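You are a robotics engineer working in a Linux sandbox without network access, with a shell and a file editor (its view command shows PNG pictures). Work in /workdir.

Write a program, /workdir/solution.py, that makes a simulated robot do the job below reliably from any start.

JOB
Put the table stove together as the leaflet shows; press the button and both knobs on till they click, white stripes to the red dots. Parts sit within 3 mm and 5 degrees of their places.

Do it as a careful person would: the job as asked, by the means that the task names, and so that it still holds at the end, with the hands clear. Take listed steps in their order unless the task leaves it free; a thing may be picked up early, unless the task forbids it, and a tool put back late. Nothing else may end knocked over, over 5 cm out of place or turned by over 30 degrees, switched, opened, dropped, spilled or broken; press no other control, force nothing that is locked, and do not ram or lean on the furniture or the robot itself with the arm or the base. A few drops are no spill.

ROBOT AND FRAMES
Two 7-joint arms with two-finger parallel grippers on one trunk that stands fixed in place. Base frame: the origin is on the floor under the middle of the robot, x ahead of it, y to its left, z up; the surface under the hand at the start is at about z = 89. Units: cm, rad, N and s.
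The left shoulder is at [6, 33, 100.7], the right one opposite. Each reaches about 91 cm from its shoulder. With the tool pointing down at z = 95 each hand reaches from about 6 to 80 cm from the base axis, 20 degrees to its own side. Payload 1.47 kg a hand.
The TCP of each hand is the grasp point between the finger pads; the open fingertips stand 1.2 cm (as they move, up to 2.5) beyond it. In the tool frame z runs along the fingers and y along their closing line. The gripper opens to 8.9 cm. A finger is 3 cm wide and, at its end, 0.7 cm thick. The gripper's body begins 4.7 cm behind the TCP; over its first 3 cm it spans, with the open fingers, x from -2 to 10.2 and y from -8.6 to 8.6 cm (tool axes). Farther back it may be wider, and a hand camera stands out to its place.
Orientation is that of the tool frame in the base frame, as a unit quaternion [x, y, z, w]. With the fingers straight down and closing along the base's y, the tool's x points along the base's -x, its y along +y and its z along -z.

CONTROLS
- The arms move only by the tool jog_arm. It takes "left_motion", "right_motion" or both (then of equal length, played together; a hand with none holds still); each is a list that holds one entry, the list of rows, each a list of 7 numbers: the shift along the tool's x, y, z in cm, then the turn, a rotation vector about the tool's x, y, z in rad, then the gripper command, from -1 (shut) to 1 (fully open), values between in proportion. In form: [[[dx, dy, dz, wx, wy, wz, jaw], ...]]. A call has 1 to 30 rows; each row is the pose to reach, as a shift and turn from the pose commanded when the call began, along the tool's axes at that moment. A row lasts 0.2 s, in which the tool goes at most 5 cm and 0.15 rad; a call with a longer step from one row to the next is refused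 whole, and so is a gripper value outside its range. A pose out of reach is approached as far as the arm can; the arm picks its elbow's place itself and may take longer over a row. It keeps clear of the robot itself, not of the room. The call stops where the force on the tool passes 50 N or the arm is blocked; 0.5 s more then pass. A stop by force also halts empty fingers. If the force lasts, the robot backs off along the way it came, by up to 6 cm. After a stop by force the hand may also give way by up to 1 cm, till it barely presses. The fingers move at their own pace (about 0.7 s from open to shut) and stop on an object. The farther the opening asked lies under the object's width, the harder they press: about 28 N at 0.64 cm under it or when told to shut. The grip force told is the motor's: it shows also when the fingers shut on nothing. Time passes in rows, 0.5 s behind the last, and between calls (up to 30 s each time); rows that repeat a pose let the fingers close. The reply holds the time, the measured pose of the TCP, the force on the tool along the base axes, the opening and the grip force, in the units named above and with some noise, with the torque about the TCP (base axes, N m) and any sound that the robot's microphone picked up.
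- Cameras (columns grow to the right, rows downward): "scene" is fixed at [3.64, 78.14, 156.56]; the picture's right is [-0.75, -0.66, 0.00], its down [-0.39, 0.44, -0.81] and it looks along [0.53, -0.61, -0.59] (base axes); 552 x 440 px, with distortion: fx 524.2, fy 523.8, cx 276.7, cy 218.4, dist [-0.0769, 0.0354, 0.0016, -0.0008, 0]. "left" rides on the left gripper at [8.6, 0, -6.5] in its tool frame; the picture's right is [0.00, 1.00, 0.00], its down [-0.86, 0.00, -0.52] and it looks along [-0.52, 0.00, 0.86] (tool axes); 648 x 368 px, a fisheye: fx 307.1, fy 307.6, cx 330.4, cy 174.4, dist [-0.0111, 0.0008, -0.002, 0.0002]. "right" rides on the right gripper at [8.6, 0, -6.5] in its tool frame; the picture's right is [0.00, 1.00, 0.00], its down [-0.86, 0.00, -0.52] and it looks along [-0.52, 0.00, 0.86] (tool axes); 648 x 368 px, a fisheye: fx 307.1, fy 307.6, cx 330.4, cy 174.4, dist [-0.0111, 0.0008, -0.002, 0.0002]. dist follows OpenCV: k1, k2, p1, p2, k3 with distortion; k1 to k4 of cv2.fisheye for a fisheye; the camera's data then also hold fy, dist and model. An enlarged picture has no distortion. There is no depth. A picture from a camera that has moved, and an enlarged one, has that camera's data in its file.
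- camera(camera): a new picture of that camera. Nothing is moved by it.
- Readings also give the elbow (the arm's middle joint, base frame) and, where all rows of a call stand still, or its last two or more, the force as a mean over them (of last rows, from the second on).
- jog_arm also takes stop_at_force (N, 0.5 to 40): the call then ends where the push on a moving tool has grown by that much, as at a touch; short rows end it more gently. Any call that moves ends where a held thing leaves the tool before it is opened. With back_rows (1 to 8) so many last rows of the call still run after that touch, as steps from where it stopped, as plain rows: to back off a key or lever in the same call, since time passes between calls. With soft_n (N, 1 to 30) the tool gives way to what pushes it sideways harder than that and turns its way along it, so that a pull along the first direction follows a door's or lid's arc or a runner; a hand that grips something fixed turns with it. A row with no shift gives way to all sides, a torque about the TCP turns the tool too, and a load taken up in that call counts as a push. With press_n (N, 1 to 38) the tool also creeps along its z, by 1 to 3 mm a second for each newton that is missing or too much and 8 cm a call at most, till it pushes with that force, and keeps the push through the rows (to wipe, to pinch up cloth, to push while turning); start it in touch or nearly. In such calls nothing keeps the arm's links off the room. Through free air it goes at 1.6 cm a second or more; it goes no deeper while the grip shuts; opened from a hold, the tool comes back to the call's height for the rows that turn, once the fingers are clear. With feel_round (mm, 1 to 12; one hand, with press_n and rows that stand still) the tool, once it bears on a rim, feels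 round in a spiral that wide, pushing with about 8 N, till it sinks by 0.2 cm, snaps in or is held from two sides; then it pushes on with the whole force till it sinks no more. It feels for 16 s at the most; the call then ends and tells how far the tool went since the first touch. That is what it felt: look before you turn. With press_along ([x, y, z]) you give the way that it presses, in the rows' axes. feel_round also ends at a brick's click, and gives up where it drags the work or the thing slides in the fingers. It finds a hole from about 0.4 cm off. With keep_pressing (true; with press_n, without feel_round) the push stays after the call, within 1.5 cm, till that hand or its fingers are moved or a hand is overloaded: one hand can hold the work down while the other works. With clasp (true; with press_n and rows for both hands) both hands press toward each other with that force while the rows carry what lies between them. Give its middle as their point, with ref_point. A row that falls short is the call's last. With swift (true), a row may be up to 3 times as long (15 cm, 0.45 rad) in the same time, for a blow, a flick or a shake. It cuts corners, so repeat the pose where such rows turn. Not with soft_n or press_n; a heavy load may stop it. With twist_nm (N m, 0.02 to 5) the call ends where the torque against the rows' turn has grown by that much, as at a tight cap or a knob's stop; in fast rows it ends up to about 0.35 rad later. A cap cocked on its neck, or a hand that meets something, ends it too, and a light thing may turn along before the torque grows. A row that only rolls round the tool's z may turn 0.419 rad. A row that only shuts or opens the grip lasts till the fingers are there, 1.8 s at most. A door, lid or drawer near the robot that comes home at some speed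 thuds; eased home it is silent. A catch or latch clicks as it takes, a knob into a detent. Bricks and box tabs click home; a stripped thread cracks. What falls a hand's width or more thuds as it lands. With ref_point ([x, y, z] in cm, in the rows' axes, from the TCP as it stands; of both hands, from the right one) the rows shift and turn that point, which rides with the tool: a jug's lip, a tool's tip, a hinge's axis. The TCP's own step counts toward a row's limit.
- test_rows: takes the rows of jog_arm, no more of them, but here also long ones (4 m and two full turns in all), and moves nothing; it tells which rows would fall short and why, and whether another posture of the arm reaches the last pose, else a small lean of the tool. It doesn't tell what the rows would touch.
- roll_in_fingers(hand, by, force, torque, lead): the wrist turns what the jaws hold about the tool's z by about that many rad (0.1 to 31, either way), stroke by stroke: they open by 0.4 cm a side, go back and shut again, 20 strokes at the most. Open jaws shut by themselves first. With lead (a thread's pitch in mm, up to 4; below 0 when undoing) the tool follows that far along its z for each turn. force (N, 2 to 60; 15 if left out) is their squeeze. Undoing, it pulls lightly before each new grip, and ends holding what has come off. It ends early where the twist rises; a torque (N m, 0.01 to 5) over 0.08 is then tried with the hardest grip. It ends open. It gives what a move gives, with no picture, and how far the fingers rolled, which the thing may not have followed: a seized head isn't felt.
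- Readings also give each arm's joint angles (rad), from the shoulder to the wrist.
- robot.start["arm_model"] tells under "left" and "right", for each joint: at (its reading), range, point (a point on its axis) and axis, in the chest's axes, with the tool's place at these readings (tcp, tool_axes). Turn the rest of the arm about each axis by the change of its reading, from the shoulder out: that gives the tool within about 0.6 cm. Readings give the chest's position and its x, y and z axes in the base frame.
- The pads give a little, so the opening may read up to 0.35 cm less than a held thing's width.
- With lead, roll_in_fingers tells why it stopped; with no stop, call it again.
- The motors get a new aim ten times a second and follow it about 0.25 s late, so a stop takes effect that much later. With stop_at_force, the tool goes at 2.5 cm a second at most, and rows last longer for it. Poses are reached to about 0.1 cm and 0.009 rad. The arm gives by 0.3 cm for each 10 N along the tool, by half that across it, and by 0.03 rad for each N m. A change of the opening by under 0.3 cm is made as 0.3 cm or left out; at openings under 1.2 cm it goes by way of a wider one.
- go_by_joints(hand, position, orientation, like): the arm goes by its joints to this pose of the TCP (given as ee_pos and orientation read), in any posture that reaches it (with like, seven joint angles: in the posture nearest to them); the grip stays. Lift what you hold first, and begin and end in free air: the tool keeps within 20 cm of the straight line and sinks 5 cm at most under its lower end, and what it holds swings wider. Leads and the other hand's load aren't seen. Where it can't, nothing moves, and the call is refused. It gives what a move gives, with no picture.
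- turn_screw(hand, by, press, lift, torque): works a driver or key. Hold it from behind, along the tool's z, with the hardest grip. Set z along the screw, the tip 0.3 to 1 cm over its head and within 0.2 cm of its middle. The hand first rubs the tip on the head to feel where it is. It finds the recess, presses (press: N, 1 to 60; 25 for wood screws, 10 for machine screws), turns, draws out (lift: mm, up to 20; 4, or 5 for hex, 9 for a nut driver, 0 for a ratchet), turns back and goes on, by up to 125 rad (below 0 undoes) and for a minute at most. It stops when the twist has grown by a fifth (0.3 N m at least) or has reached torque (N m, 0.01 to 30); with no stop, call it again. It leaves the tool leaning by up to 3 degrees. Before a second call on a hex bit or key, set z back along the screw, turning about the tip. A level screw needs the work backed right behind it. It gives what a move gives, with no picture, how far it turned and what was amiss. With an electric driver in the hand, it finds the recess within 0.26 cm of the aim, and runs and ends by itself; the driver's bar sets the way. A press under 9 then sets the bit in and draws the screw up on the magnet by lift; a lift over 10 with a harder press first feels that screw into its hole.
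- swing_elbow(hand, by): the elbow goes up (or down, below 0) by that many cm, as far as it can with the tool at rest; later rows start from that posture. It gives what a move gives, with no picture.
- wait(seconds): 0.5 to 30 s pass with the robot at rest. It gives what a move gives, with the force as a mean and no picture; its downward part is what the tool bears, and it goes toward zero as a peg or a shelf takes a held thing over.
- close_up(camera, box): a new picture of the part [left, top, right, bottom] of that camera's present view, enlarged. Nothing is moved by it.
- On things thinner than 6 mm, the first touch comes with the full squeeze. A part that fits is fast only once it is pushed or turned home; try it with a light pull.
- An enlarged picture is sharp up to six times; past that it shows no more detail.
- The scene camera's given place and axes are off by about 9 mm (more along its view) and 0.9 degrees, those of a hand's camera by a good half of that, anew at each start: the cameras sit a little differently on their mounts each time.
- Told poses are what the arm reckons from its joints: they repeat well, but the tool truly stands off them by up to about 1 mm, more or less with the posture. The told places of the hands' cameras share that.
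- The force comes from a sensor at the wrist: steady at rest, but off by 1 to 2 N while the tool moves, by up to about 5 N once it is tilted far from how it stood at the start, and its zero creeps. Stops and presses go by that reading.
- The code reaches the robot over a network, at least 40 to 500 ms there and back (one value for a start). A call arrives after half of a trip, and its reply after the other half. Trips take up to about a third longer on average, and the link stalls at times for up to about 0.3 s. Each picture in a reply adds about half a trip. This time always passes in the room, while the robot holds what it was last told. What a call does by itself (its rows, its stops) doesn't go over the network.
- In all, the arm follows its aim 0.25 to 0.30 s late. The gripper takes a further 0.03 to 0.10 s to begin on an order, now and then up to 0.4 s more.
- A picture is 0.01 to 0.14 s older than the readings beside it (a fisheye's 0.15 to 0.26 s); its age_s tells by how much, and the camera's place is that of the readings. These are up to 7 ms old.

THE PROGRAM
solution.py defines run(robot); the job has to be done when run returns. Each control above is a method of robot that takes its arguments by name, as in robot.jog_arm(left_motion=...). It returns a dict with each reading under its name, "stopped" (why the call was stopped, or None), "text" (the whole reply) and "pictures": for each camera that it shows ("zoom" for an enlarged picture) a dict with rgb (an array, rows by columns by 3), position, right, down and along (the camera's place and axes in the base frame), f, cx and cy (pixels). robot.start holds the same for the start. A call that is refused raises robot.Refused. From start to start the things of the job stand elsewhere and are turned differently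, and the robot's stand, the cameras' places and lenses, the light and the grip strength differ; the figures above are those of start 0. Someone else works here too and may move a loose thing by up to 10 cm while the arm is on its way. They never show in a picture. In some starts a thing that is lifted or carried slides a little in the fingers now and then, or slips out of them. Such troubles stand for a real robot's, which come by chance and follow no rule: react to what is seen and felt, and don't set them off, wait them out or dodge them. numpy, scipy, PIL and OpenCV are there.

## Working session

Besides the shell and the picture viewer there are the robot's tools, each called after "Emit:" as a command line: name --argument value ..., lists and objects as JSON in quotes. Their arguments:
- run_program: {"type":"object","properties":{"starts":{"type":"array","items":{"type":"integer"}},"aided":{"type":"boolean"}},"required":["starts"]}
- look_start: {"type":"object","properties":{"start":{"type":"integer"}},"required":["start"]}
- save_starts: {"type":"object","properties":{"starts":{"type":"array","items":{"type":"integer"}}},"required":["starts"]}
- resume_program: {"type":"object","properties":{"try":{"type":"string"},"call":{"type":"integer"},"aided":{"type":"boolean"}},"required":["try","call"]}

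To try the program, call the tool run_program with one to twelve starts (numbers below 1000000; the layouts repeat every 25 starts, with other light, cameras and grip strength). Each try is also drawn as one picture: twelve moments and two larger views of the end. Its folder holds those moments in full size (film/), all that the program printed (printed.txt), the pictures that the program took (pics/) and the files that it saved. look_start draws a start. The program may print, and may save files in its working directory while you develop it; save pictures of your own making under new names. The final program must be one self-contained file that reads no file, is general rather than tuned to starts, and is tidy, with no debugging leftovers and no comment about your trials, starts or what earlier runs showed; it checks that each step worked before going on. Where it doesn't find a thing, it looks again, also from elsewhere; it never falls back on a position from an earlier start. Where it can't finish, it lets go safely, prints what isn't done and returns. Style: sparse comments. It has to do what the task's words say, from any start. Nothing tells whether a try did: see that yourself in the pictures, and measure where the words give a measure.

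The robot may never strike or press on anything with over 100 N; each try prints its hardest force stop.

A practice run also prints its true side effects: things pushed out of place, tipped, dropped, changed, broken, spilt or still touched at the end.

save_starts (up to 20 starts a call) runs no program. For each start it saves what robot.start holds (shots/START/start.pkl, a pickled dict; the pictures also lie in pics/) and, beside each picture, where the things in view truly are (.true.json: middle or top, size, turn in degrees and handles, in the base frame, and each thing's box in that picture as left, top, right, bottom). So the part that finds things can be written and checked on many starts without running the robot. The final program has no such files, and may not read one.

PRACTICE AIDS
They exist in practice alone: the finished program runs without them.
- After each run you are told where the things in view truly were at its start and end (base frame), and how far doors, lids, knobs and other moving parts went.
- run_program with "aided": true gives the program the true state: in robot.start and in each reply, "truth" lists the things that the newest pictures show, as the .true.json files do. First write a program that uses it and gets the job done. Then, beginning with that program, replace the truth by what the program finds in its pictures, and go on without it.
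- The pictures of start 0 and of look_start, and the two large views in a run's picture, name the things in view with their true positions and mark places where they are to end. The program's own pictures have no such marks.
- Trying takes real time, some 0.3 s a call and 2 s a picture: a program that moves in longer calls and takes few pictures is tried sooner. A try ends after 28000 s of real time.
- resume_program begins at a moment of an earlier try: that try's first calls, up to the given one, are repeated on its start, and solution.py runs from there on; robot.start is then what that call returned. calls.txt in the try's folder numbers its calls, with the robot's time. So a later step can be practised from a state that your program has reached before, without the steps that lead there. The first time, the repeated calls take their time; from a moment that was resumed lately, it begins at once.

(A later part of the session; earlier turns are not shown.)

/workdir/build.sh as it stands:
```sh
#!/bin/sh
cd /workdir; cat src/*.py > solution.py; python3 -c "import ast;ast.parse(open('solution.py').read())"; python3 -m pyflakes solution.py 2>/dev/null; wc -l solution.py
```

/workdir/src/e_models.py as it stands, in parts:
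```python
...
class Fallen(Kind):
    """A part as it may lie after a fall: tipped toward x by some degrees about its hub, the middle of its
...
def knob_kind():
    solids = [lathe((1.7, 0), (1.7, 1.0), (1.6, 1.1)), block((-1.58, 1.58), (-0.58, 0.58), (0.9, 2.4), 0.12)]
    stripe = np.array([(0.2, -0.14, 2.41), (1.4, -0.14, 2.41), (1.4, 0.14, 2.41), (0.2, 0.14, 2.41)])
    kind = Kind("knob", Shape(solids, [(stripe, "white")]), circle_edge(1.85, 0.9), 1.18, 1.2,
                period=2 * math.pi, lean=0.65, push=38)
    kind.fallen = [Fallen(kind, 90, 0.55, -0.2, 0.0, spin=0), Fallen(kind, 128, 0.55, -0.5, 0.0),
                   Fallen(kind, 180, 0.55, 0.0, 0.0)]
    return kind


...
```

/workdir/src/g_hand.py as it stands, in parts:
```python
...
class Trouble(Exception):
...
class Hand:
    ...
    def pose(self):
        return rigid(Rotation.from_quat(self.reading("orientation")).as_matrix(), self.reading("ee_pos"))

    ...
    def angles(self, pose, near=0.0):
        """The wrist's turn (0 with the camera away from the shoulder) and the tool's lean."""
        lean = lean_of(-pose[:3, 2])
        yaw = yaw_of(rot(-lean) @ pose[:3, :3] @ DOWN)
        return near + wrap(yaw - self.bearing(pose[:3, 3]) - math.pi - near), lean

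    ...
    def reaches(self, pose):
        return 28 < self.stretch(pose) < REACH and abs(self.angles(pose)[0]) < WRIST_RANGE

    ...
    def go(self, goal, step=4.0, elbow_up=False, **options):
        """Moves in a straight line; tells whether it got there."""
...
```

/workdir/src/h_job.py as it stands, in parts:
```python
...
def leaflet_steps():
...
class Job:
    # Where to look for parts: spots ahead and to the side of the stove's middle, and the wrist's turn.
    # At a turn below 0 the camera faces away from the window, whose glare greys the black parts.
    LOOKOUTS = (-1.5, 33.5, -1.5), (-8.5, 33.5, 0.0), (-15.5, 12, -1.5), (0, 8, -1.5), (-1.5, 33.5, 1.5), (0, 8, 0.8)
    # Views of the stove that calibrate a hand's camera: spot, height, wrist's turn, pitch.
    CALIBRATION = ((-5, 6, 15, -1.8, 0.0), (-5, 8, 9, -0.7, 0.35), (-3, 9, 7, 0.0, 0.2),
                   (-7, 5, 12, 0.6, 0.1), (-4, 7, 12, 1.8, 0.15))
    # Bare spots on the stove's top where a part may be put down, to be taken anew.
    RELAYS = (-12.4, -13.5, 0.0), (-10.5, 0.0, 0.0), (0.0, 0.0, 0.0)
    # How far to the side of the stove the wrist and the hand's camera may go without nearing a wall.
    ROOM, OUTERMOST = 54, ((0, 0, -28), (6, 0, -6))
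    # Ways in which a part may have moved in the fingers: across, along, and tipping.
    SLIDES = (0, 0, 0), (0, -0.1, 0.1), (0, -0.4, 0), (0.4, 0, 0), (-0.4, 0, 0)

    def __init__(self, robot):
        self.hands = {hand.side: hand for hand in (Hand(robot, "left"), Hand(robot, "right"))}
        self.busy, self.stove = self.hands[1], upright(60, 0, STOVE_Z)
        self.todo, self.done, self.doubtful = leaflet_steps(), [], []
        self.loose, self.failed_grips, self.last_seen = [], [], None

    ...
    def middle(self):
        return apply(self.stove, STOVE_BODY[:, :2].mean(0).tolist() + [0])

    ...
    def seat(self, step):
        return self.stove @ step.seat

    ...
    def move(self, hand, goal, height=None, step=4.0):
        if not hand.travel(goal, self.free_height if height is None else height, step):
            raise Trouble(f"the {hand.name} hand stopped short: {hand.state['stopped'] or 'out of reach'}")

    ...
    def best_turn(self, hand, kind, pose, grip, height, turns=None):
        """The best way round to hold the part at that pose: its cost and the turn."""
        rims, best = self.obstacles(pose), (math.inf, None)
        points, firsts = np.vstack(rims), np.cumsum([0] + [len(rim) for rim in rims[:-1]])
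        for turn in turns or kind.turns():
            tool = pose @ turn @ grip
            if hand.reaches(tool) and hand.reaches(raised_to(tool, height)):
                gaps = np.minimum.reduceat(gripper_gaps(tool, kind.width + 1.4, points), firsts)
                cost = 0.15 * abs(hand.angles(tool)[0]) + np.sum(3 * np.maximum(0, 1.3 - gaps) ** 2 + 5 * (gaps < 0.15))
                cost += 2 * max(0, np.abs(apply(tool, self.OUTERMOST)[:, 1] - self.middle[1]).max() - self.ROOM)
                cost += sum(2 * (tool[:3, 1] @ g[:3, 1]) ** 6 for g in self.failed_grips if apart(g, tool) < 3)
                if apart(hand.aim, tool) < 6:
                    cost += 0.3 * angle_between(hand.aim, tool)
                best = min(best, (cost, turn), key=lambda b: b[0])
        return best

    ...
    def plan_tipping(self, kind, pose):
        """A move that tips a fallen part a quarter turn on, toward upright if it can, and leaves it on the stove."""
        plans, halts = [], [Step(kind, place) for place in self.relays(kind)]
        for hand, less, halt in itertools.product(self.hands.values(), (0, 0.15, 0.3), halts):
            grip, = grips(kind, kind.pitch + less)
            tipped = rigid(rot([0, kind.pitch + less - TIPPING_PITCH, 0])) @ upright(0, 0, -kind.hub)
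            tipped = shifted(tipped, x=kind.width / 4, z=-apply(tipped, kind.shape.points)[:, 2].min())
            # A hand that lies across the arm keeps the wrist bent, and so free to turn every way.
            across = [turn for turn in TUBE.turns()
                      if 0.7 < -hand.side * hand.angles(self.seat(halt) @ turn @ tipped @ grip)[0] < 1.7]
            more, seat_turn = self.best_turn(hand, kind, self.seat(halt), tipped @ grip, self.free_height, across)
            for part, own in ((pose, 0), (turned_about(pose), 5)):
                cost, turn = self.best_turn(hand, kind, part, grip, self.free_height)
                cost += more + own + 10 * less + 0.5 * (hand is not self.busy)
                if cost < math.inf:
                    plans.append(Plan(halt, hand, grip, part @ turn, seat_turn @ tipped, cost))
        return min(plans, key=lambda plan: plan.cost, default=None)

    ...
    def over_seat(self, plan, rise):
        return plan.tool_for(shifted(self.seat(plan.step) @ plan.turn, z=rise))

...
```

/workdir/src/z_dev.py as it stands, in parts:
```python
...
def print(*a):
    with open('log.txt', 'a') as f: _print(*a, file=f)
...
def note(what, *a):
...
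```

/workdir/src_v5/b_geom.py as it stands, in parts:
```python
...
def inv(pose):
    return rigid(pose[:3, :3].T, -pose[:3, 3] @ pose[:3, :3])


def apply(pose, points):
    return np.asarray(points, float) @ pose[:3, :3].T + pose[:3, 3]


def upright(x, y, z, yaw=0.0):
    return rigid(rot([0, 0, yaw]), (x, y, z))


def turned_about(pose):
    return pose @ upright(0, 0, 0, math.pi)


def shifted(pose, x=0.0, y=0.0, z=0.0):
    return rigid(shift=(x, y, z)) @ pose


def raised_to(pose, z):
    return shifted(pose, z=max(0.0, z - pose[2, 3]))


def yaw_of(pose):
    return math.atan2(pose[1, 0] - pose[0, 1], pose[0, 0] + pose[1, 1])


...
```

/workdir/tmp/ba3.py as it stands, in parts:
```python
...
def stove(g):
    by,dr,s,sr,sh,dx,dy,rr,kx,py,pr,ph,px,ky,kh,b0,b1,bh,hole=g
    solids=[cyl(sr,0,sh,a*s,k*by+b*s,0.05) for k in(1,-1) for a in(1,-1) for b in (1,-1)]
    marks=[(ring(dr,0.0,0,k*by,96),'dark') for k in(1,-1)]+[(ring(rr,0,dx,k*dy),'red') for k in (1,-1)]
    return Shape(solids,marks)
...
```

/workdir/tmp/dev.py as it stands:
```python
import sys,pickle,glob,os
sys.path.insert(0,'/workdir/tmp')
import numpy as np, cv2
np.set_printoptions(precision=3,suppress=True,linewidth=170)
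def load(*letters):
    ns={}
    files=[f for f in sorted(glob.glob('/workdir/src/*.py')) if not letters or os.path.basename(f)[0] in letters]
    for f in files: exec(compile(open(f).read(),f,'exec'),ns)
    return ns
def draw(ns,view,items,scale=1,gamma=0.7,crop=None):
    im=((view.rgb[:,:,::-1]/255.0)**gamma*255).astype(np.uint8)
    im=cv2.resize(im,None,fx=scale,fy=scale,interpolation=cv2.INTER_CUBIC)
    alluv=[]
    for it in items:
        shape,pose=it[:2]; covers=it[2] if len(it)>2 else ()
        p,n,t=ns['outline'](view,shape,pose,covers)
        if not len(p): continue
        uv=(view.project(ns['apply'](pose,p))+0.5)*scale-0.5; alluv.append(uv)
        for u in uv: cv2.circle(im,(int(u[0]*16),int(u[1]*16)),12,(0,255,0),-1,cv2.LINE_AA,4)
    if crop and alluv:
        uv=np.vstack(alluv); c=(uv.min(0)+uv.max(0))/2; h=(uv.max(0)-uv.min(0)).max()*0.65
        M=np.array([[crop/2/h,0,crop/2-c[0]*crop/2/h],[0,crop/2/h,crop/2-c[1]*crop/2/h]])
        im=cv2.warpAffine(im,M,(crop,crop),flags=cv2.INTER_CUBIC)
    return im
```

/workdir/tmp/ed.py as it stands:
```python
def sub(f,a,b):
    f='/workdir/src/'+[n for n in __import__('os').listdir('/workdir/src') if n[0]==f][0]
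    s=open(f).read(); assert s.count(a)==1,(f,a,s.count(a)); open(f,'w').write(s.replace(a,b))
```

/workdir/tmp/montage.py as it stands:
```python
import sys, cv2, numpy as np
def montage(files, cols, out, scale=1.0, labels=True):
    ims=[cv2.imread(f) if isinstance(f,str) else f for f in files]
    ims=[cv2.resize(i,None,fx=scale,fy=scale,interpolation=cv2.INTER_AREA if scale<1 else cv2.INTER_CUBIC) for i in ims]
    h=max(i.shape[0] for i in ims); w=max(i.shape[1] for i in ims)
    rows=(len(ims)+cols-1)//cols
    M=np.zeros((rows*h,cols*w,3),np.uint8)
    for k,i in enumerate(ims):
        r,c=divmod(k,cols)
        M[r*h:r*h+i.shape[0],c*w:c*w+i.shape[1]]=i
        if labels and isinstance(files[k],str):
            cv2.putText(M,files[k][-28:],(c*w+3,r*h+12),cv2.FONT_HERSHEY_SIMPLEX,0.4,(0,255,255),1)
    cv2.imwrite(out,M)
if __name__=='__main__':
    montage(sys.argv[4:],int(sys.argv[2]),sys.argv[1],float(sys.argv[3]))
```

```bash
cd /workdir/tmp && cat mc.py; cat > p5.py <<'E'
from ed import sub
sub('h', """            if hand.reaches(tool) and hand.reaches(raised_to(tool, height)):
""", """            roomy = np.abs(apply(tool, self.OUTERMOST)[:, 1] - self.middle[1]).max() < self.ROOM
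            if roomy and hand.reaches(tool) and hand.reaches(raised_to(tool, height)):
""")
sub('h', """                cost += 2 * max(0, np.abs(apply(tool, self.OUTERMOST)[:, 1] - self.middle[1]).max() - self.ROOM)
""", "")
sub('h', """    # How far to the side of the stove the wrist and the hand's camera may go without nearing a wall.
    ROOM, OUTERMOST = 54, ((0, 0, -28), (6, 0, -6))
""", """    # How far to the side of the stove the fingers and the wrist may go: the hand then turns clear of the wall.
    ROOM, OUTERMOST = 53, ((0, 0, 0), (0, 0, -22))
""")
sub('h', """            raise Trouble(f"the {hand.name} hand stopped short""", """            self.failed_grips.append(goal)
            raise Trouble(f"the {hand.name} hand stopped short""")
sub('h', """            tipped = shifted(tipped, x=kind.width / 4, z=-apply(tipped, kind.shape.points)[:, 2].min())
""", """            lowest = apply(tipped, np.vstack([kind.shape.points, apply(grip, (-1.7, 0, 2.5))]))[:, 2].min()
            tipped = shifted(tipped, x=kind.width / 4, z=-lowest)
""")
sub('h', """            for part, own in ((pose, 0), (turned_about(pose), 5)):
                cost, turn""", """            # Taken by its ends, a part that lies hemmed in is at least brought into the open.
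            for yaw, own in ((0, 0), (math.pi, 5), (math.pi / 2, 8), (-math.pi / 2, 8)):
                part = pose @ upright(0, 0, 0, yaw)
                cost, turn""")
sub('e', "Fallen(kind, 90, 0.55, -0.2, 0.0, spin=0)", "Fallen(kind, 90, 0.55, -0.1, 0.7, spin=0)")
E
python3 p5.py; cat > tp1.py <<'E'
from off import *
import pickle,itertools
class R:
    start=pickle.load(open('/workdir/shots/0/start.pkl','rb')); Refused=Exception
job=Job(R())
for sx,sy,yaw in ((65,14,0.12),(58,-4,-0.1),(58,-1,math.pi),(56,-3,math.pi/2),(56,8,-math.pi/2)):
    job.stove=upright(sx,sy,95,yaw); print('stove',sx,sy,round(yaw,1))
    steps=leaflet_steps()
    for n in (1,5,9,10):
        job.done=steps[:n]; k=steps[n].kind
        for f in k.fallen:
            out=[]
            for at in (upright(50,job.middle[1]-33,89.4,0.5), job.stove@upright(-12.4,-13.5,0,1.0)):
                p=job.plan_tipping(f,at)
                if p:
                    rel=job.seat(p.step)@p.turn; low=apply(rel,f.shape.points)[:,2].min()-95
                    out.append(f"{p.hand.name[0]} c{p.cost:5.2f} at {p.step.seat[:2,3]} turn {p.hand.angles(rel@p.grip)[0]:.2f} drop {low:.2f} yaw {yaw_of(inv(at)@p.part):.1f}")
                else: out.append('NONE')
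            print('  ',k.name,round(f.hub,2),out)
E
python3 tp1.py | cut -c1-200
```

```text
from off import *
import sys
from types import SimpleNamespace as NS
from multiprocessing import Pool
start=pickle.load(open('/workdir/shots/0/start.pkl','rb'))
LEAN=float(sys.argv[2]) if len(sys.argv)>2 else None
if LEAN: KNOB.lean=BUTTON.lean=LEAN
def one(a):
    X,Y,yaw=a
    job=Job(NS(start=start))
    job.stove=upright(X,Y,95,yaw)@upright(2.3,0,0)
    parts={'tube':[(-10,39),(-11,-28)],'large crown':[(-3,38)],'small crown':[(-4,-29)],'large lid':[(-2,29)],'small lid':[(-3,-38)],'grate':[(15,34),(15,-35)],'knob':[(-11,28),(-11,-39)],'button':[(-11,-33)]}
    out=[]
    for step in list(job.todo):
        ps=parts[step.kind.name]
        side=np.sign(job.seat(step)[1,3]-job.middle[1])
        p=max(ps,key=lambda p:p[1]*side); ps.remove(p)
        pose=upright(X+p[0],Y+p[1],89.4,0.4 if step.kind is GRATE else 0)
        s=''
        for k in range(2):
            plan=job.plan(step,pose,job.hands.values()) or job.plan_in_two(step,pose,job.hands.values())
            if plan is None: s+='NONE'; break
            tool=job.seat(plan.step)@plan.turn@plan.grip
            gap=gripper_gaps(tool,plan.kind.width+1.4,np.vstack(job.obstacles(job.seat(plan.step)))).min()
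            s+=f"{plan.hand.name[0].upper()}{(np.pi-tilt_of(plan.grip))*100:.0f}"+(f'({gap:.1f})' if gap<0.8 else '')
            if plan.step is step: break
            s+='>'; pose=job.seat(plan.step)
        out.append(s); job.done.append(step)
    return f'{X} {Y:3d} '+' '.join(f'{s:12s}' for s in out)
if __name__=='__main__':
    yaw=np.radians(float(sys.argv[1]))
    print('       '+' '.join(f'{s.kind.name[:9]:12s}' for s in leaflet_steps()))
    with Pool(2) as p:
        for l in p.imap(one,[(X,Y,yaw) for X in (54,60,64,68) for Y in (-7,4,15)]): print(l)
stove 65 14 0.1
   tube 1.25 ['r c 0.64 at [0. 0.] turn 0.76 drop 0.00 yaw 0.0', 'l c 1.00 at [-10.5   0. ] turn -0.80 drop 0.00 yaw 0.0']
   tube 0.5 ['r c 0.62 at [0. 0.] turn 0.77 drop 0.32 yaw -0.3', 'l c 0.27 at [-10.5   0. ] turn -1.35 drop 0.32 yaw -1.3']
   small lid 0.55 ['l c 0.88 at [-10.5   0. ] turn -0.81 drop 0.22 yaw 2.9', 'l c 0.86 at [-10.5   0. ] turn -0.81 drop 0.22 yaw -0.3']
   knob 1.7 ['r c 3.49 at [-12.4 -13.5] turn 0.84 drop 0.29 yaw 0.0', 'r c 6.63 at [-12.4 -13.5] turn 0.84 drop 0.29 yaw 0.0']
   knob 1.62 ['r c 3.55 at [-12.4 -13.5] turn 0.85 drop 0.19 yaw 0.0', 'r c 8.24 at [-12.4 -13.5] turn 0.85 drop 0.15 yaw 0.0']
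   knob 1.86 ['r c 3.51 at [-12.4 -13.5] turn 0.84 drop 0.43 yaw 0.0', 'r c 7.13 at [-12.4 -13.5] turn 0.84 drop 0.43 yaw 0.0']
   button 0.9 ['r c 1.90 at [-12.4 -13.5] turn 0.86 drop 0.19 yaw 0.0', 'r c 3.70 at [-12.4 -13.5] turn 0.86 drop 0.19 yaw 0.0']
   button 0.8 ['r c 1.86 at [-12.4 -13.5] turn 0.86 drop 0.08 yaw -0.3', 'r c 1.89 at [-12.4 -13.5] turn 0.86 drop 0.08 yaw -0.8']
stove 58 -4 -0.1
   tube 1.25 ['r c 0.69 at [0. 0.] turn 0.71 drop 0.00 yaw 0.0', 'l c 0.99 at [-10.5   0. ] turn -0.71 drop 0.00 yaw 0.0']
   tube 0.5 ['r c 0.62 at [0. 0.] turn 0.72 drop 0.32 yaw -0.5', 'l c 0.39 at [-10.5   0. ] turn -1.25 drop 0.32 yaw -0.5']
   small lid 0.55 ['r c 1.41 at [-10.5   0. ] turn 0.87 drop 0.22 yaw -0.5', 'l c 0.84 at [-10.5   0. ] turn -0.71 drop 0.22 yaw 2.6']
   knob 1.7 ['r c13.49 at [-12.4 -13.5] turn 1.06 drop 0.29 yaw 0.0', 'r c16.58 at [-12.4 -13.5] turn 1.06 drop 0.29 yaw 0.0']
   knob 1.62 ['r c11.40 at [-10.5   0. ] turn 0.86 drop 0.19 yaw 0.0', 'r c16.25 at [-10.5   0. ] turn 0.85 drop 0.11 yaw 0.0']
   knob 1.86 ['r c13.62 at [-12.4 -13.5] turn 1.06 drop 0.43 yaw 0.0', 'r c17.17 at [-12.4 -13.5] turn 1.06 drop 0.43 yaw 0.0']
   button 0.9 ['r c 4.57 at [-12.4 -13.5] turn 1.08 drop 0.19 yaw 0.0', 'r c 5.67 at [-12.4 -13.5] turn 1.08 drop 0.14 yaw 0.0']
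   button 0.8 ['r c 4.04 at [-12.4 -13.5] turn 1.08 drop 0.08 yaw -0.5', 'r c 4.08 at [-12.4 -13.5] turn 1.08 drop 0.08 yaw -0.8']
stove 58 -1 3.1
   tube 1.25 ['r c 0.70 at [-10.5   0. ] turn 0.84 drop 0.00 yaw 0.0', 'l c11.34 at [0. 0.] turn -0.74 drop 0.00 yaw 1.6']
   tube 0.5 ['r c 0.63 at [-10.5   0. ] turn 0.85 drop 0.32 yaw -0.5', 'l c 3.11 at [0. 0.] turn -0.75 drop 0.33 yaw 1.8']
   small lid 0.55 ['r c 1.16 at [-10.5   0. ] turn 1.38 drop 0.22 yaw -0.5', 'l c 1.03 at [-10.5   0. ] turn -1.35 drop 0.22 yaw -0.3']
   knob 1.7 ['r c20.86 at [-12.4 -13.5] turn 0.96 drop 0.29 yaw 0.0', 'l c25.64 at [-10.5   0. ] turn -1.34 drop 0.26 yaw 1.6']
   knob 1.62 ['r c13.81 at [-12.4 -13.5] turn 0.70 drop 0.19 yaw 0.0', 'l c20.84 at [-10.5   0. ] turn -1.35 drop 0.19 yaw 0.0']
   knob 1.86 ['r c20.86 at [-12.4 -13.5] turn 0.96 drop 0.43 yaw 0.0', 'l c23.22 at [-10.5   0. ] turn -1.34 drop 0.58 yaw 1.6']
   button 0.9 ['r c20.97 at [-10.5   0. ] turn 1.11 drop 0.19 yaw 0.0', 'l c16.28 at [-12.4 -13.5] turn -1.28 drop 0.14 yaw 1.6']
   button 0.8 ['r c20.89 at [-10.5   0. ] turn 1.11 drop 0.08 yaw -0.5', 'l c 4.41 at [-12.4 -13.5] turn -1.28 drop 0.07 yaw 2.1']
stove 56 -3 1.6
   tube 1.25 ['r c 0.71 at [0. 0.] turn 0.78 drop 0.00 yaw 0.0', 'r c 9.19 at [0. 0.] turn 0.78 drop 0.00 yaw 3.1']
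   tube 0.5 ['r c 0.64 at [0. 0.] turn 0.79 drop 0.32 yaw -0.5', 'r c 0.94 at [0. 0.] turn 0.79 drop 0.32 yaw 1.8']
   small lid 0.55 ['r c 0.66 at [-10.5   0. ] turn 0.96 drop 0.22 yaw -0.5', 'r c 0.93 at [-10.5   0. ] turn 0.96 drop 0.22 yaw 2.1']
   knob 1.7 ['r c 0.75 at [-12.4 -13.5] turn 1.04 drop 0.29 yaw 0.0', 'r c11.21 at [-12.4 -13.5] turn 1.04 drop 0.26 yaw 3.1']
   knob 1.62 ['r c 0.79 at [-12.4 -13.5] turn 1.31 drop 0.19 yaw 0.0', 'NONE']
   knob 1.86 ['r c 0.75 at [-12.4 -13.5] turn 1.04 drop 0.43 yaw 0.0', 'r c 9.46 at [-12.4 -13.5] turn 1.04 drop 0.58 yaw 3.1']
   button 0.9 ['r c 0.79 at [-12.4 -13.5] turn 1.32 drop 0.19 yaw 0.0', 'r c 8.65 at [-12.4 -13.5] turn 1.32 drop 0.14 yaw 3.1']
   button 0.8 ['r c 0.72 at [-12.4 -13.5] turn 1.32 drop 0.08 yaw -0.5', 'r c 2.35 at [-12.4 -13.5] turn 1.32 drop 0.07 yaw -1.3']
stove 56 8 -1.6
   tube 1.25 ['r c 0.65 at [-10.5   0. ] turn 0.78 drop 0.00 yaw 0.0', 'l c 0.77 at [-10.5   0. ] turn -0.78 drop 0.00 yaw 0.0']
   tube 0.5 ['r c 0.62 at [-10.5   0. ] turn 0.79 drop 0.32 yaw -0.3', 'l c 0.26 at [0. 0.] turn -0.87 drop 0.32 yaw -0.5']
   small lid 0.55 ['l c 0.44 at [-10.5   0. ] turn -0.78 drop 0.22 yaw 2.9', 'l c 0.27 at [-10.5   0. ] turn -0.78 drop 0.22 yaw -0.3']
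   knob 1.7 ['r c21.07 at [0. 0.] turn 0.88 drop 0.29 yaw 0.0', 'l c 3.32 at [-12.4 -13.5] turn -1.24 drop 0.29 yaw 0.0']
   knob 1.62 ['r c34.71 at [-10.5   0. ] turn 0.78 drop 0.19 yaw 0.0', 'l c 4.17 at [-12.4 -13.5] turn -1.25 drop 0.11 yaw 0.0']
   knob 1.86 ['l c11.21 at [-12.4 -13.5] turn -1.25 drop 0.70 yaw -1.6', 'l c 3.79 at [-12.4 -13.5] turn -1.24 drop 0.43 yaw 0.0']
   button 0.9 ['l c11.22 at [-12.4 -13.5] turn -1.27 drop 0.07 yaw -1.6', 'l c 1.97 at [-12.4 -13.5] turn -1.26 drop 0.19 yaw 0.0']
   button 0.8 ['l c 3.20 at [-12.4 -13.5] turn -1.27 drop 0.04 yaw -1.3', 'l c 0.34 at [-12.4 -13.5] turn -1.27 drop 0.08 yaw -0.8']
```

```bash
cd /workdir/tmp && cat > p6.py <<'E'
from ed import sub
sub('h', """        self.move(hand, self.over_seat(plan, 1.5), self.free_height, 2.5)
        hand.go(self.over_seat(plan, -0.3), 0.2, stop_at_force=3)
        note("tipped", plan)
""", """        self.move(hand, raised_to(self.over_seat(plan, 0), self.free_height), step=2.5)
        hand.go(self.over_seat(plan, -0.3), 0.4, stop_at_force=4)
        note("tipped", plan)
        if hand.pose[2, 3] > self.over_seat(plan, 3)[2, 3]:
            self.failed_grips.append(hand.pose)
            raise Trouble("the hand met something")
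""")
E
python3 p6.py; for y in 0 90 180; do python3 mc.py $y | cut -c1-150; done
```

```text
       tube         tube         large cro    small cro    large lid    small lid    grate        grate        knob         knob         button      
54  -7 L0           R0           L0           R0           L0           R0           L0           R0           L0           R0           R0          
54   4 L0           R0           L0           R0           L0           R0           L0           R0           L0           R0           R0          
54  15 L0           R0           L0           R0           L0           R0           L0           R0           L0           R0           R35         
60  -7 L0           R0           L0           R0           L0           R0           L10          R15          L0           R0           R0          
60   4 L0           R0           L0           R0           L0           R0           L10          R10          L0           R0           R15         
60  15 L0           R15          L0           R15          L0           R15          L10          R15          L0           R0           R45         
64  -7 L15          R0           L15          R0           L15          R0           L25          R30          L0           R0           R0          
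64   4 L0           R10          L0           R10          L0           R10          L20          R25          L0           R0           R25         
64  15 L0           R30          L0           R30          L0           R30          L25          R25          L0           R0           R50         
68  -7 L25          R10          L25          R10          L25          R10          L40          R45          L0           R0           R10         
68   4 L15          R20          L15          R20          L15          R20          L35          R40          L0           R0           R30         
68  15 L5           R40          L5           R40          L5           R40          L40          R40          L0           R15          R60         
       tube         tube         large cro    small cro    large lid    small lid    grate        grate        knob         knob         button      
54  -7 L0           R5           L0           R5           L0           R5           L0           R0           R0           R10          R0          
54   4 L0           R25          L0           R25          L0           R25          L0           R15          R0           L0>L15       R0          
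54  15 L0           L0           L0           L5           L0           R45          L0           R50          R0           L0           R0          
60  -7 L0           R20          L0           R20          L0           R20          L10          R15          R0           R30          R0          
60   4 L0           R40          L0           R40          L0           R40          L10          R35          R0           L0>L50       R0          
60  15 L0           L10          L0           L20          L0           L45          L10          NONE         R0           L0>L20       R0          
64  -7 L0           R35          L0           R35          L0           R35          L25          R30          R0           R45          R0          
64   4 L0           L35          L0           R5>L35       L0           R5>L35       L20          R50          R0           L0>R60       R0          
64  15 L0           L20          L0           L30          L0           R25>L20      L25          NONE         R10          L0>L50       R0          
68  -7 L5           NONE         L5           NONE         L5           NONE         L40          R45          R0           NONE         R0          
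68   4 L0           L45          L0           R15>L45      L0           R15>L45      L35          R65          R0           NONE         R0          
68  15 L0           L35          L0           L40          L0           R35>L35      L40          NONE         R30          NONE         R0          
       tube         tube         large cro    small cro    large lid    small lid    grate        grate        knob         knob         button      
54  -7 R0           L0           L15          R0           L15          R0           R0           L0           R0>R0        L0>L20       R0          
54   4 R0           L0           L0           R5           L0           R5           R0           L0           R0>R10       L0>L0        R0          
54  15 R0           L0           L0           R35          L0           R35          R0           L0           R0>R40       L0>L5        R15         
60  -7 R0           L0           L30          R0           L30          R0           R10          L10          R0>R15       L0>L40       R5          
60   4 R0           L0           L5           R20          L5           R20          R5           L10          R0>R30       L0>L20       R15         
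60  15 R5           L0           L0           L20          L0           L45          R10          L15          R0>L30       L0>L10       R35         
64  -7 R0           L0           L40          R10          L40          R10          R30          L30          R0>R30       L0>L50       R20         
64   4 R0           L0           L15          R35          L15          R35          R20          L25          R0>R45       L0>L35       R30         
64  15 R15          L0           L0           L30          L0           R35>L0       R25          L30          R0>L40       L0>L20       R50         
68  -7 R0           L10          L30>R5       R20          L30>R5       R20          R45          L45          R0>R45       L0>L65(0.7)  R35         
68   4 R10          L0           L25          R45          L25          R45          R35          L40          R0>R60       L0>L45       R45         
68  15 R25          L0           L10          L40          L10          R45>L0       R40          L40          R0>L50       L0>L35       L55         
```

```bash
cd /workdir && ./build.sh; ls shots; python3 - <<'E'
import json,glob
for i in range(25):
    fs=glob.glob(f'/workdir/shots/{i}/pics/*scene*.true.json')
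    if not fs: print(i,'-'); continue
    t=json.load(open(fs[0])); t=t if isinstance(t,list) else t.get('things',t)
    s=[x for x in t if x['name']=='table stove'][0]
    print(i,s['centre'][:2],s['yaw'],end=' | ')
E
```

```text
1523 solution.py
0
1
10
11
2
3
4
5
6
7
8
9
0 [54.3, 8.6] -91.0 | 1 [63.9, 9.1] -86.0 | 2 [58.0, 9.5] -94.0 | 3 [60.7, -6.5] -90.0 | 4 [61.7, 9.6] -95.0 | 5 [59.6, 4.3] -86.0 | 6 [57.2, 3.4] -94.0 | 7 [65.6, -1.8] -94.0 | 8 [65.5, 4.0] -90.0 | 9 [62.4, 14.9] -91.0 | 10 [67.2, 8.1] -93.0 | 11 [62.3, 9.1] -97.0 | 12 -
13 -
14 -
15 -
16 -
17 -
18 -
19 -
20 -
21 -
22 -
23 -
24 -
```

Emit:
run_program --starts '[45,47,49,62,63,64]'

```text
start 45: the program ran to its end; ended at 916 s after 416 calls; force stops 0; side effects: none; picture: runs/036_start45/film.png
truly, at the start (base frame, cm): table stove middle [55.3, 13.6, 92.6], turned 6.0 degrees; brass mixing tube middle [42.3, 52.0, 90.5], turned -89.0 degrees; large burner crown middle [49.8, 51.5, 90.9], turned -89.0 degrees; large burner lid middle [53.8, 42.3, 90.1], turned 4.0 degrees; stove grate middle [69.5, 50.2, 91.8], turned 120.0 degrees; brass mixing tube middle [71.0, -7.6, 90.1], turned -19.0 degrees; small burner crown middle [59.3, -17.2, 90.9], turned -147.0 degrees; small burner lid middle [49.5, -23.8, 90.1], turned -90.0 degrees; stove grate middle [73.3, -19.9, 91.8], turned -5.0 degrees; stove knob middle [42.6, 41.0, 90.6], turned -89.0 degrees; stove knob middle [42.0, -24.5, 90.6], turned -90.0 degrees; igniter button middle [42.0, -18.7, 90.1], turned -90.0 degrees; grey stove parts tray middle [55.9, 46.8, 89.5], turned -89.0 degrees; white stove parts tray middle [55.5, -19.0, 89.5], turned -90.0 degrees
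truly, at the end (base frame, cm): table stove middle [55.3, 13.6, 92.6], turned 6.0 degrees; large burner crown middle [45.3, 14.9, 96.5], turned -143.0 degrees; large burner lid middle [45.3, 14.9, 98.1], turned 40.0 degrees; stove grate middle [45.3, 14.9, 97.6], turned 96.0 degrees; small burner crown middle [64.8, 16.8, 96.5], turned -111.0 degrees; small burner lid middle [64.8, 16.8, 98.1], turned -54.0 degrees; stove grate middle [64.9, 16.8, 97.6], turned 5.0 degrees; stove knob middle [61.6, 4.0, 96.2], turned 6.0 degrees; stove knob middle [50.9, 3.0, 96.2], turned 6.0 degrees; igniter button middle [42.3, 2.1, 95.8], turned -22.0 degrees; grey stove parts tray middle [55.9, 46.8, 89.5], turned -89.0 degrees; white stove parts tray middle [55.5, -19.0, 89.5], turned -90.0 degrees

start 47: the program ran to its end; ended at 617 s after 365 calls; force stops 0; side effects: none; picture: runs/036_start47/film.png
truly, at the start (base frame, cm): table stove middle [66.3, 9.2, 92.6], turned -82.0 degrees; brass mixing tube middle [57.0, 47.5, 90.5], turned -90.0 degrees; large burner crown middle [64.5, 46.8, 90.9], turned -90.0 degrees; large burner lid middle [64.3, 39.2, 90.1], turned 99.0 degrees; stove grate middle [81.1, 45.3, 91.8], turned -76.0 degrees; brass mixing tube middle [58.9, -16.1, 90.5], turned 116.0 degrees; small burner crown middle [65.6, -19.5, 90.9], turned -88.0 degrees; small burner lid middle [65.9, -29.1, 90.1], turned -88.0 degrees; stove grate middle [87.3, -25.7, 91.8], turned 35.0 degrees; stove knob middle [57.0, 36.5, 90.6], turned -90.0 degrees; stove knob middle [58.4, -30.1, 90.6], turned -88.0 degrees; igniter button middle [58.2, -24.3, 90.1], turned -88.0 degrees
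truly, at the end (base frame, cm): table stove middle [66.3, 9.2, 92.6], turned -82.0 degrees; large burner crown middle [67.1, 19.2, 96.5], turned -146.0 degrees; large burner lid middle [67.2, 19.2, 98.1], turned 123.0 degrees; stove grate middle [67.2, 19.2, 97.6], turned -81.0 degrees; small burner crown middle [70.0, -0.2, 96.5], turned -79.0 degrees; small burner lid middle [70.0, -0.1, 98.1], turned -14.0 degrees; stove grate middle [70.1, -0.1, 97.6], turned 8.0 degrees; stove knob middle [55.5, 13.0, 96.2], turned -82.0 degrees; stove knob middle [57.1, 2.4, 96.2], turned -81.0 degrees; igniter button middle [54.3, 21.6, 95.8], turned -62.0 degrees; grey stove parts tray middle [70.5, 42.0, 89.5], turned -90.0 degrees; white stove parts tray middle [71.7, -24.1, 89.5], turned -88.0 degrees

start 49: the program ran to its end; ended at 725 s after 359 calls; force stops 0; side effects: none; picture: runs/036_start49/film.png
truly, at the start (base frame, cm): table stove middle [66.8, 10.2, 92.6], turned -92.0 degrees; brass mixing tube middle [52.2, 47.5, 90.5], turned -89.0 degrees; large burner crown middle [59.7, 46.9, 90.9], turned -89.0 degrees; large burner lid middle [59.9, 37.3, 90.1], turned -89.0 degrees; stove grate middle [82.1, 42.4, 91.8], turned 177.0 degrees; brass mixing tube middle [53.3, -20.6, 90.5], turned -94.0 degrees; small burner crown middle [60.8, -21.8, 90.9], turned -94.0 degrees; small burner lid middle [60.2, -31.4, 90.1], turned -94.0 degrees; stove grate middle [82.1, -27.6, 91.8], turned 153.0 degrees; stove knob middle [52.4, 36.5, 90.6], turned -89.0 degrees; stove knob middle [52.7, -31.6, 90.6], turned -94.0 degrees; igniter button middle [53.0, -25.8, 90.1], turned -94.0 degrees
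truly, at the end (base frame, cm): table stove middle [66.8, 10.2, 92.6], turned -92.0 degrees; large burner crown middle [69.5, 19.9, 96.5], turned -121.0 degrees; large burner lid middle [69.5, 19.9, 98.1], turned 14.0 degrees; stove grate middle [69.5, 19.9, 97.6], turned 178.0 degrees; small burner crown middle [68.7, 0.3, 96.5], turned -81.0 degrees; small burner lid middle [68.7, 0.3, 98.1], turned -21.0 degrees; stove grate middle [68.7, 0.2, 97.6], turned 178.0 degrees; stove knob middle [56.9, 16.0, 96.2], turned -93.0 degrees; stove knob middle [56.5, 5.2, 96.2], turned -92.0 degrees; igniter button middle [57.3, 24.6, 95.8], turned -67.0 degrees; grey stove parts tray middle [65.8, 42.2, 89.5], turned -89.0 degrees; white stove parts tray middle [66.5, -26.9, 89.5], turned -93.0 degrees

start 62: the program ran to its end; ended at 709 s after 379 calls; force stops 0; side effects: none; picture: runs/036_start62/film.png
truly, at the start (base frame, cm): table stove middle [59.1, 14.4, 92.6], turned -93.0 degrees; brass mixing tube middle [48.2, 53.5, 90.5], turned -90.0 degrees; large burner crown middle [55.7, 52.9, 90.9], turned -90.0 degrees; large burner lid middle [55.8, 43.3, 90.1], turned -90.0 degrees; stove grate middle [73.3, 51.0, 91.8], turned 128.0 degrees; brass mixing tube middle [46.4, -10.5, 90.5], turned 72.0 degrees; small burner crown middle [55.3, -17.0, 90.9], turned -156.0 degrees; small burner lid middle [54.5, -23.8, 90.1], turned -90.0 degrees; stove grate middle [68.5, -19.0, 92.0], turned -90.0 degrees; stove knob middle [48.3, 42.5, 90.6], turned -90.0 degrees; stove knob middle [47.0, -24.5, 90.6], turned -90.0 degrees; igniter button middle [47.0, -18.7, 90.1], turned -90.0 degrees; white stove parts tray middle [60.5,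 -19.0, 89.5], turned -90.0 degrees; grey stove parts tray middle [61.8, 48.1, 89.5], turned -90.0 degrees
truly, at the end (base frame, cm): table stove middle [59.0, 14.4, 92.6], turned -93.0 degrees; large burner crown middle [61.9, 24.1, 96.5], turned 174.0 degrees; large burner lid middle [62.0, 24.1, 98.1], turned -125.0 degrees; stove grate middle [61.9, 24.1, 97.6], turned -3.0 degrees; small burner crown middle [60.8, 4.4, 96.5], turned -160.0 degrees; small burner lid middle [60.8, 4.5, 98.1], turned -15.0 degrees; stove grate middle [60.8, 4.5, 97.6], turned -93.0 degrees; stove knob middle [49.3, 20.4, 96.2], turned -94.0 degrees; stove knob middle [48.7, 9.6, 96.2], turned -94.0 degrees; igniter button middle [49.8, 28.9, 95.8], turned -49.0 degrees; grey stove parts tray middle [61.8, 48.1, 89.5], turned -90.0 degrees; white stove parts tray middle [60.5, -19.0, 89.5], turned -90.0 degrees

start 63: the program ran to its end; ended at 818 s after 378 calls; force stops 0; side effects: none; picture: runs/036_start63/film.png
truly, at the start (base frame, cm): table stove middle [69.8, 14.0, 92.6], turned -98.0 degrees; brass mixing tube middle [52.0, 52.5, 90.5], turned -90.0 degrees; large burner crown middle [59.5, 51.8, 90.9], turned -90.0 degrees; large burner lid middle [59.4, 43.7, 90.1], turned 79.0 degrees; stove grate middle [82.2, 50.8, 91.8], turned 50.0 degrees; brass mixing tube middle [63.0, -17.7, 90.5], turned -10.0 degrees; small burner crown middle [58.0, -12.3, 90.9], turned -179.0 degrees; small burner lid middle [59.5, -23.8, 90.1], turned -90.0 degrees; stove grate middle [77.0, -20.1, 91.8], turned 139.0 degrees; stove knob middle [52.0, 41.5, 90.6], turned -90.0 degrees; stove knob middle [52.0, -24.5, 90.6], turned -90.0 degrees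; igniter button middle [52.0, -18.7, 90.1], turned -90.0 degrees; white stove parts tray middle [65.5, -19.0, 89.5], turned -90.0 degrees
truly, at the end (base frame, cm): table stove middle [69.8, 14.0, 92.6], turned -98.0 degrees; large burner crown middle [73.4, 23.3, 96.5], turned -143.0 degrees; large burner lid middle [73.4, 23.3, 98.1], turned 101.0 degrees; stove grate middle [73.4, 23.3, 97.6], turned -8.0 degrees; small burner crown middle [70.7, 3.9, 96.5], turned -158.0 degrees; small burner lid middle [70.7, 3.9, 98.1], turned -68.0 degrees; stove grate middle [70.7, 3.8, 97.6], turned 82.0 degrees; stove knob middle [60.5, 20.7, 96.2], turned -98.0 degrees; stove knob middle [59.0, 10.0, 96.2], turned -98.0 degrees; igniter button middle [61.7, 29.2, 95.8], turned -53.0 degrees; grey stove parts tray middle [65.4, 47.0, 89.5], turned -90.0 degrees

start 64: the program ran to its end; ended at 656 s after 377 calls; force stops 0; side effects: none; picture: runs/036_start64/film.png
truly, at the start (base frame, cm): table stove middle [62.4, 7.7, 92.6], turned -91.0 degrees; brass mixing tube middle [55.4, 48.6, 90.5], turned -88.0 degrees; large burner crown middle [62.9, 48.1, 90.9], turned -88.0 degrees; large burner lid middle [63.2, 38.5, 90.1], turned -88.0 degrees; stove grate middle [80.2, 40.1, 91.8], turned 4.0 degrees; brass mixing tube middle [55.0, -19.6, 90.5], turned -170.0 degrees; small burner crown middle [61.7, -20.4, 90.9], turned -5.0 degrees; small burner lid middle [63.5, -32.2, 90.1], turned -89.0 degrees; stove grate middle [83.5, -27.1, 91.8], turned -4.0 degrees; stove knob middle [55.7, 37.6, 90.6], turned -88.0 degrees; stove knob middle [56.0, -33.0, 90.6], turned -89.0 degrees; igniter button middle [55.9, -27.2, 90.1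], turned -89.0 degrees
truly, at the end (base frame, cm): table stove middle [62.4, 7.7, 92.6], turned -91.0 degrees; large burner crown middle [64.8, 17.6, 96.5], turned -120.0 degrees; large burner lid middle [64.8, 17.7, 98.1], turned -60.0 degrees; stove grate middle [61.8, 34.0, 94.7], turned 29.0 degrees; small burner crown middle [64.4, -2.1, 96.5], turned -57.0 degrees; small burner lid middle [64.4, -2.1, 98.1], turned -8.0 degrees; stove grate middle [64.7, 17.5, 97.6], turned 89.0 degrees; stove knob middle [54.8, 38.6, 90.6], turned -48.0 degrees; stove knob middle [56.0, -33.0, 90.6], turned -89.0 degrees; igniter button middle [55.9, -27.2, 90.1], turned -89.0 degrees; white stove parts tray middle [69.4, -27.3, 89.5], turned -89.0 degrees; grey stove parts tray middle [69.0, 43.5, 89.5], turned -89.0 degrees
```

```bash
cd /workdir; awk '/STEP grate on the stove.s left/,0' runs/036_start64/log.txt | cut -c1-230 | head -90; grep -h "END" runs/036*/log.txt
```

```text
STEP grate on the stove's left call 200 t 325.9
 survey 0.99(80.3,40.3,89.1)
 examine 0.95 [80.24 40.24 89.23]
 examine 0.96 [80.27 40.31 89.2 ]
 examined 0.95 [80.267 40.295 89.222  0.022  0.014  0.061] 
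 gripped left w 0.6 F 27.6 turn -0.04 lean 0.24 gap 7.59
 held 1.05 1.05 [ 0.037  0.054 -0.04   0.001  0.003 -0.002] w 0.6 
     218 jog_arm ['stopped in row 10 (left hand): the held thing left the tool; the commanded pose is now the measured one']
TROUBLE at call 218 [ 59.92  20.99 106.34] w 0.0
grate on the stove's left: the left hand stopped short: stopped in row 10 (left hand): the held thing left the tool; the commanded pose is now the measured one
 examine 0.0 None
 survey 
 survey 
 survey 
 survey 
 survey 
 survey 0.58(61.7,32.8,89.6)
 survey 
 survey 1.00(83.4,-26.9,89.0)
 examine 0.99 [ 83.34 -26.93  89.17]
 examine 0.98 [ 83.34 -26.9   89.18]
 examined 0.99 [ 83.336 -26.913  89.182   0.027   0.021   1.496] 
 gripped right w 0.6 F 28.1 turn -0.17 lean 0.62 gap 9.43
 held 0.99 0.99 [-0.011  0.074 -0.025 -0.002  0.065 -0.002] w 0.6 
 held 0.32 0.85 [-0.033  0.008 -0.078  0.007  0.135  0.008] w 0.6 
 stove 0.98 0.31 [-0.063 -0.038 -0.038 -0.     0.     0.001]
 held 0.93 0.93 [-0.01  -0.007 -0.004 -0.001  0.033 -0.005] w 0.6 
 stove 0.95 0.31 [-0.009 -0.021 -0.033 -0.     0.     0.   ]
 lowered [-0.004  0.004  0.12 ] F [-1.  -2.4  1.2] w 0.6
 check 0.81 [-0.049 -0.077  0.029 -0.001  0.001  0.004] 
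STEP grate on the stove's right call 279 t 461.2
 survey 
 survey 
 survey 
 survey 
 survey 
 survey 
 survey 
 survey 
 survey 
 survey 
 survey 0.53(62.1,33.5,89.5)
 survey 
 survey 
 survey 
 survey 
 survey 
 survey 
 survey 
 survey 
 survey 
 survey 
 survey 
 survey 0.53(62.1,33.5,89.5)
 examine 0.21 [61.43 33.44 89.27]
 survey 0.52(62.0,33.5,89.5)
 examine 0.24 [61.74 33.13 89.87]
 survey 0.51(62.1,33.5,89.5)
 survey 
Stopped: the grate on the stove's right could not be put on
Not done: grate on the stove's right, knob on the stove's left, knob on the stove's right, button on the stove's left
END calls 377 cpu 73.2 elbow 17.5 wind [0.833 1.023 0.932] j6 0.391
END calls 416 cpu 79.8 elbow 12.0 wind [1.446 0.808 0.644] j6 0.578
END calls 365 cpu 41.1 elbow 17.1 wind [1.01  0.744 0.581] j6 0.497
END calls 359 cpu 41.3 elbow 14.6 wind [0.797 0.709 0.408] j6 0.244
END calls 379 cpu 43.5 elbow 11.0 wind [0.742 0.75  0.515] j6 0.445
END calls 378 cpu 43.4 elbow 14.6 wind [0.788 0.709 0.391] j6 0.3
END calls 377 cpu 73.2 elbow 17.5 wind [0.833 1.023 0.932] j6 0.391
```

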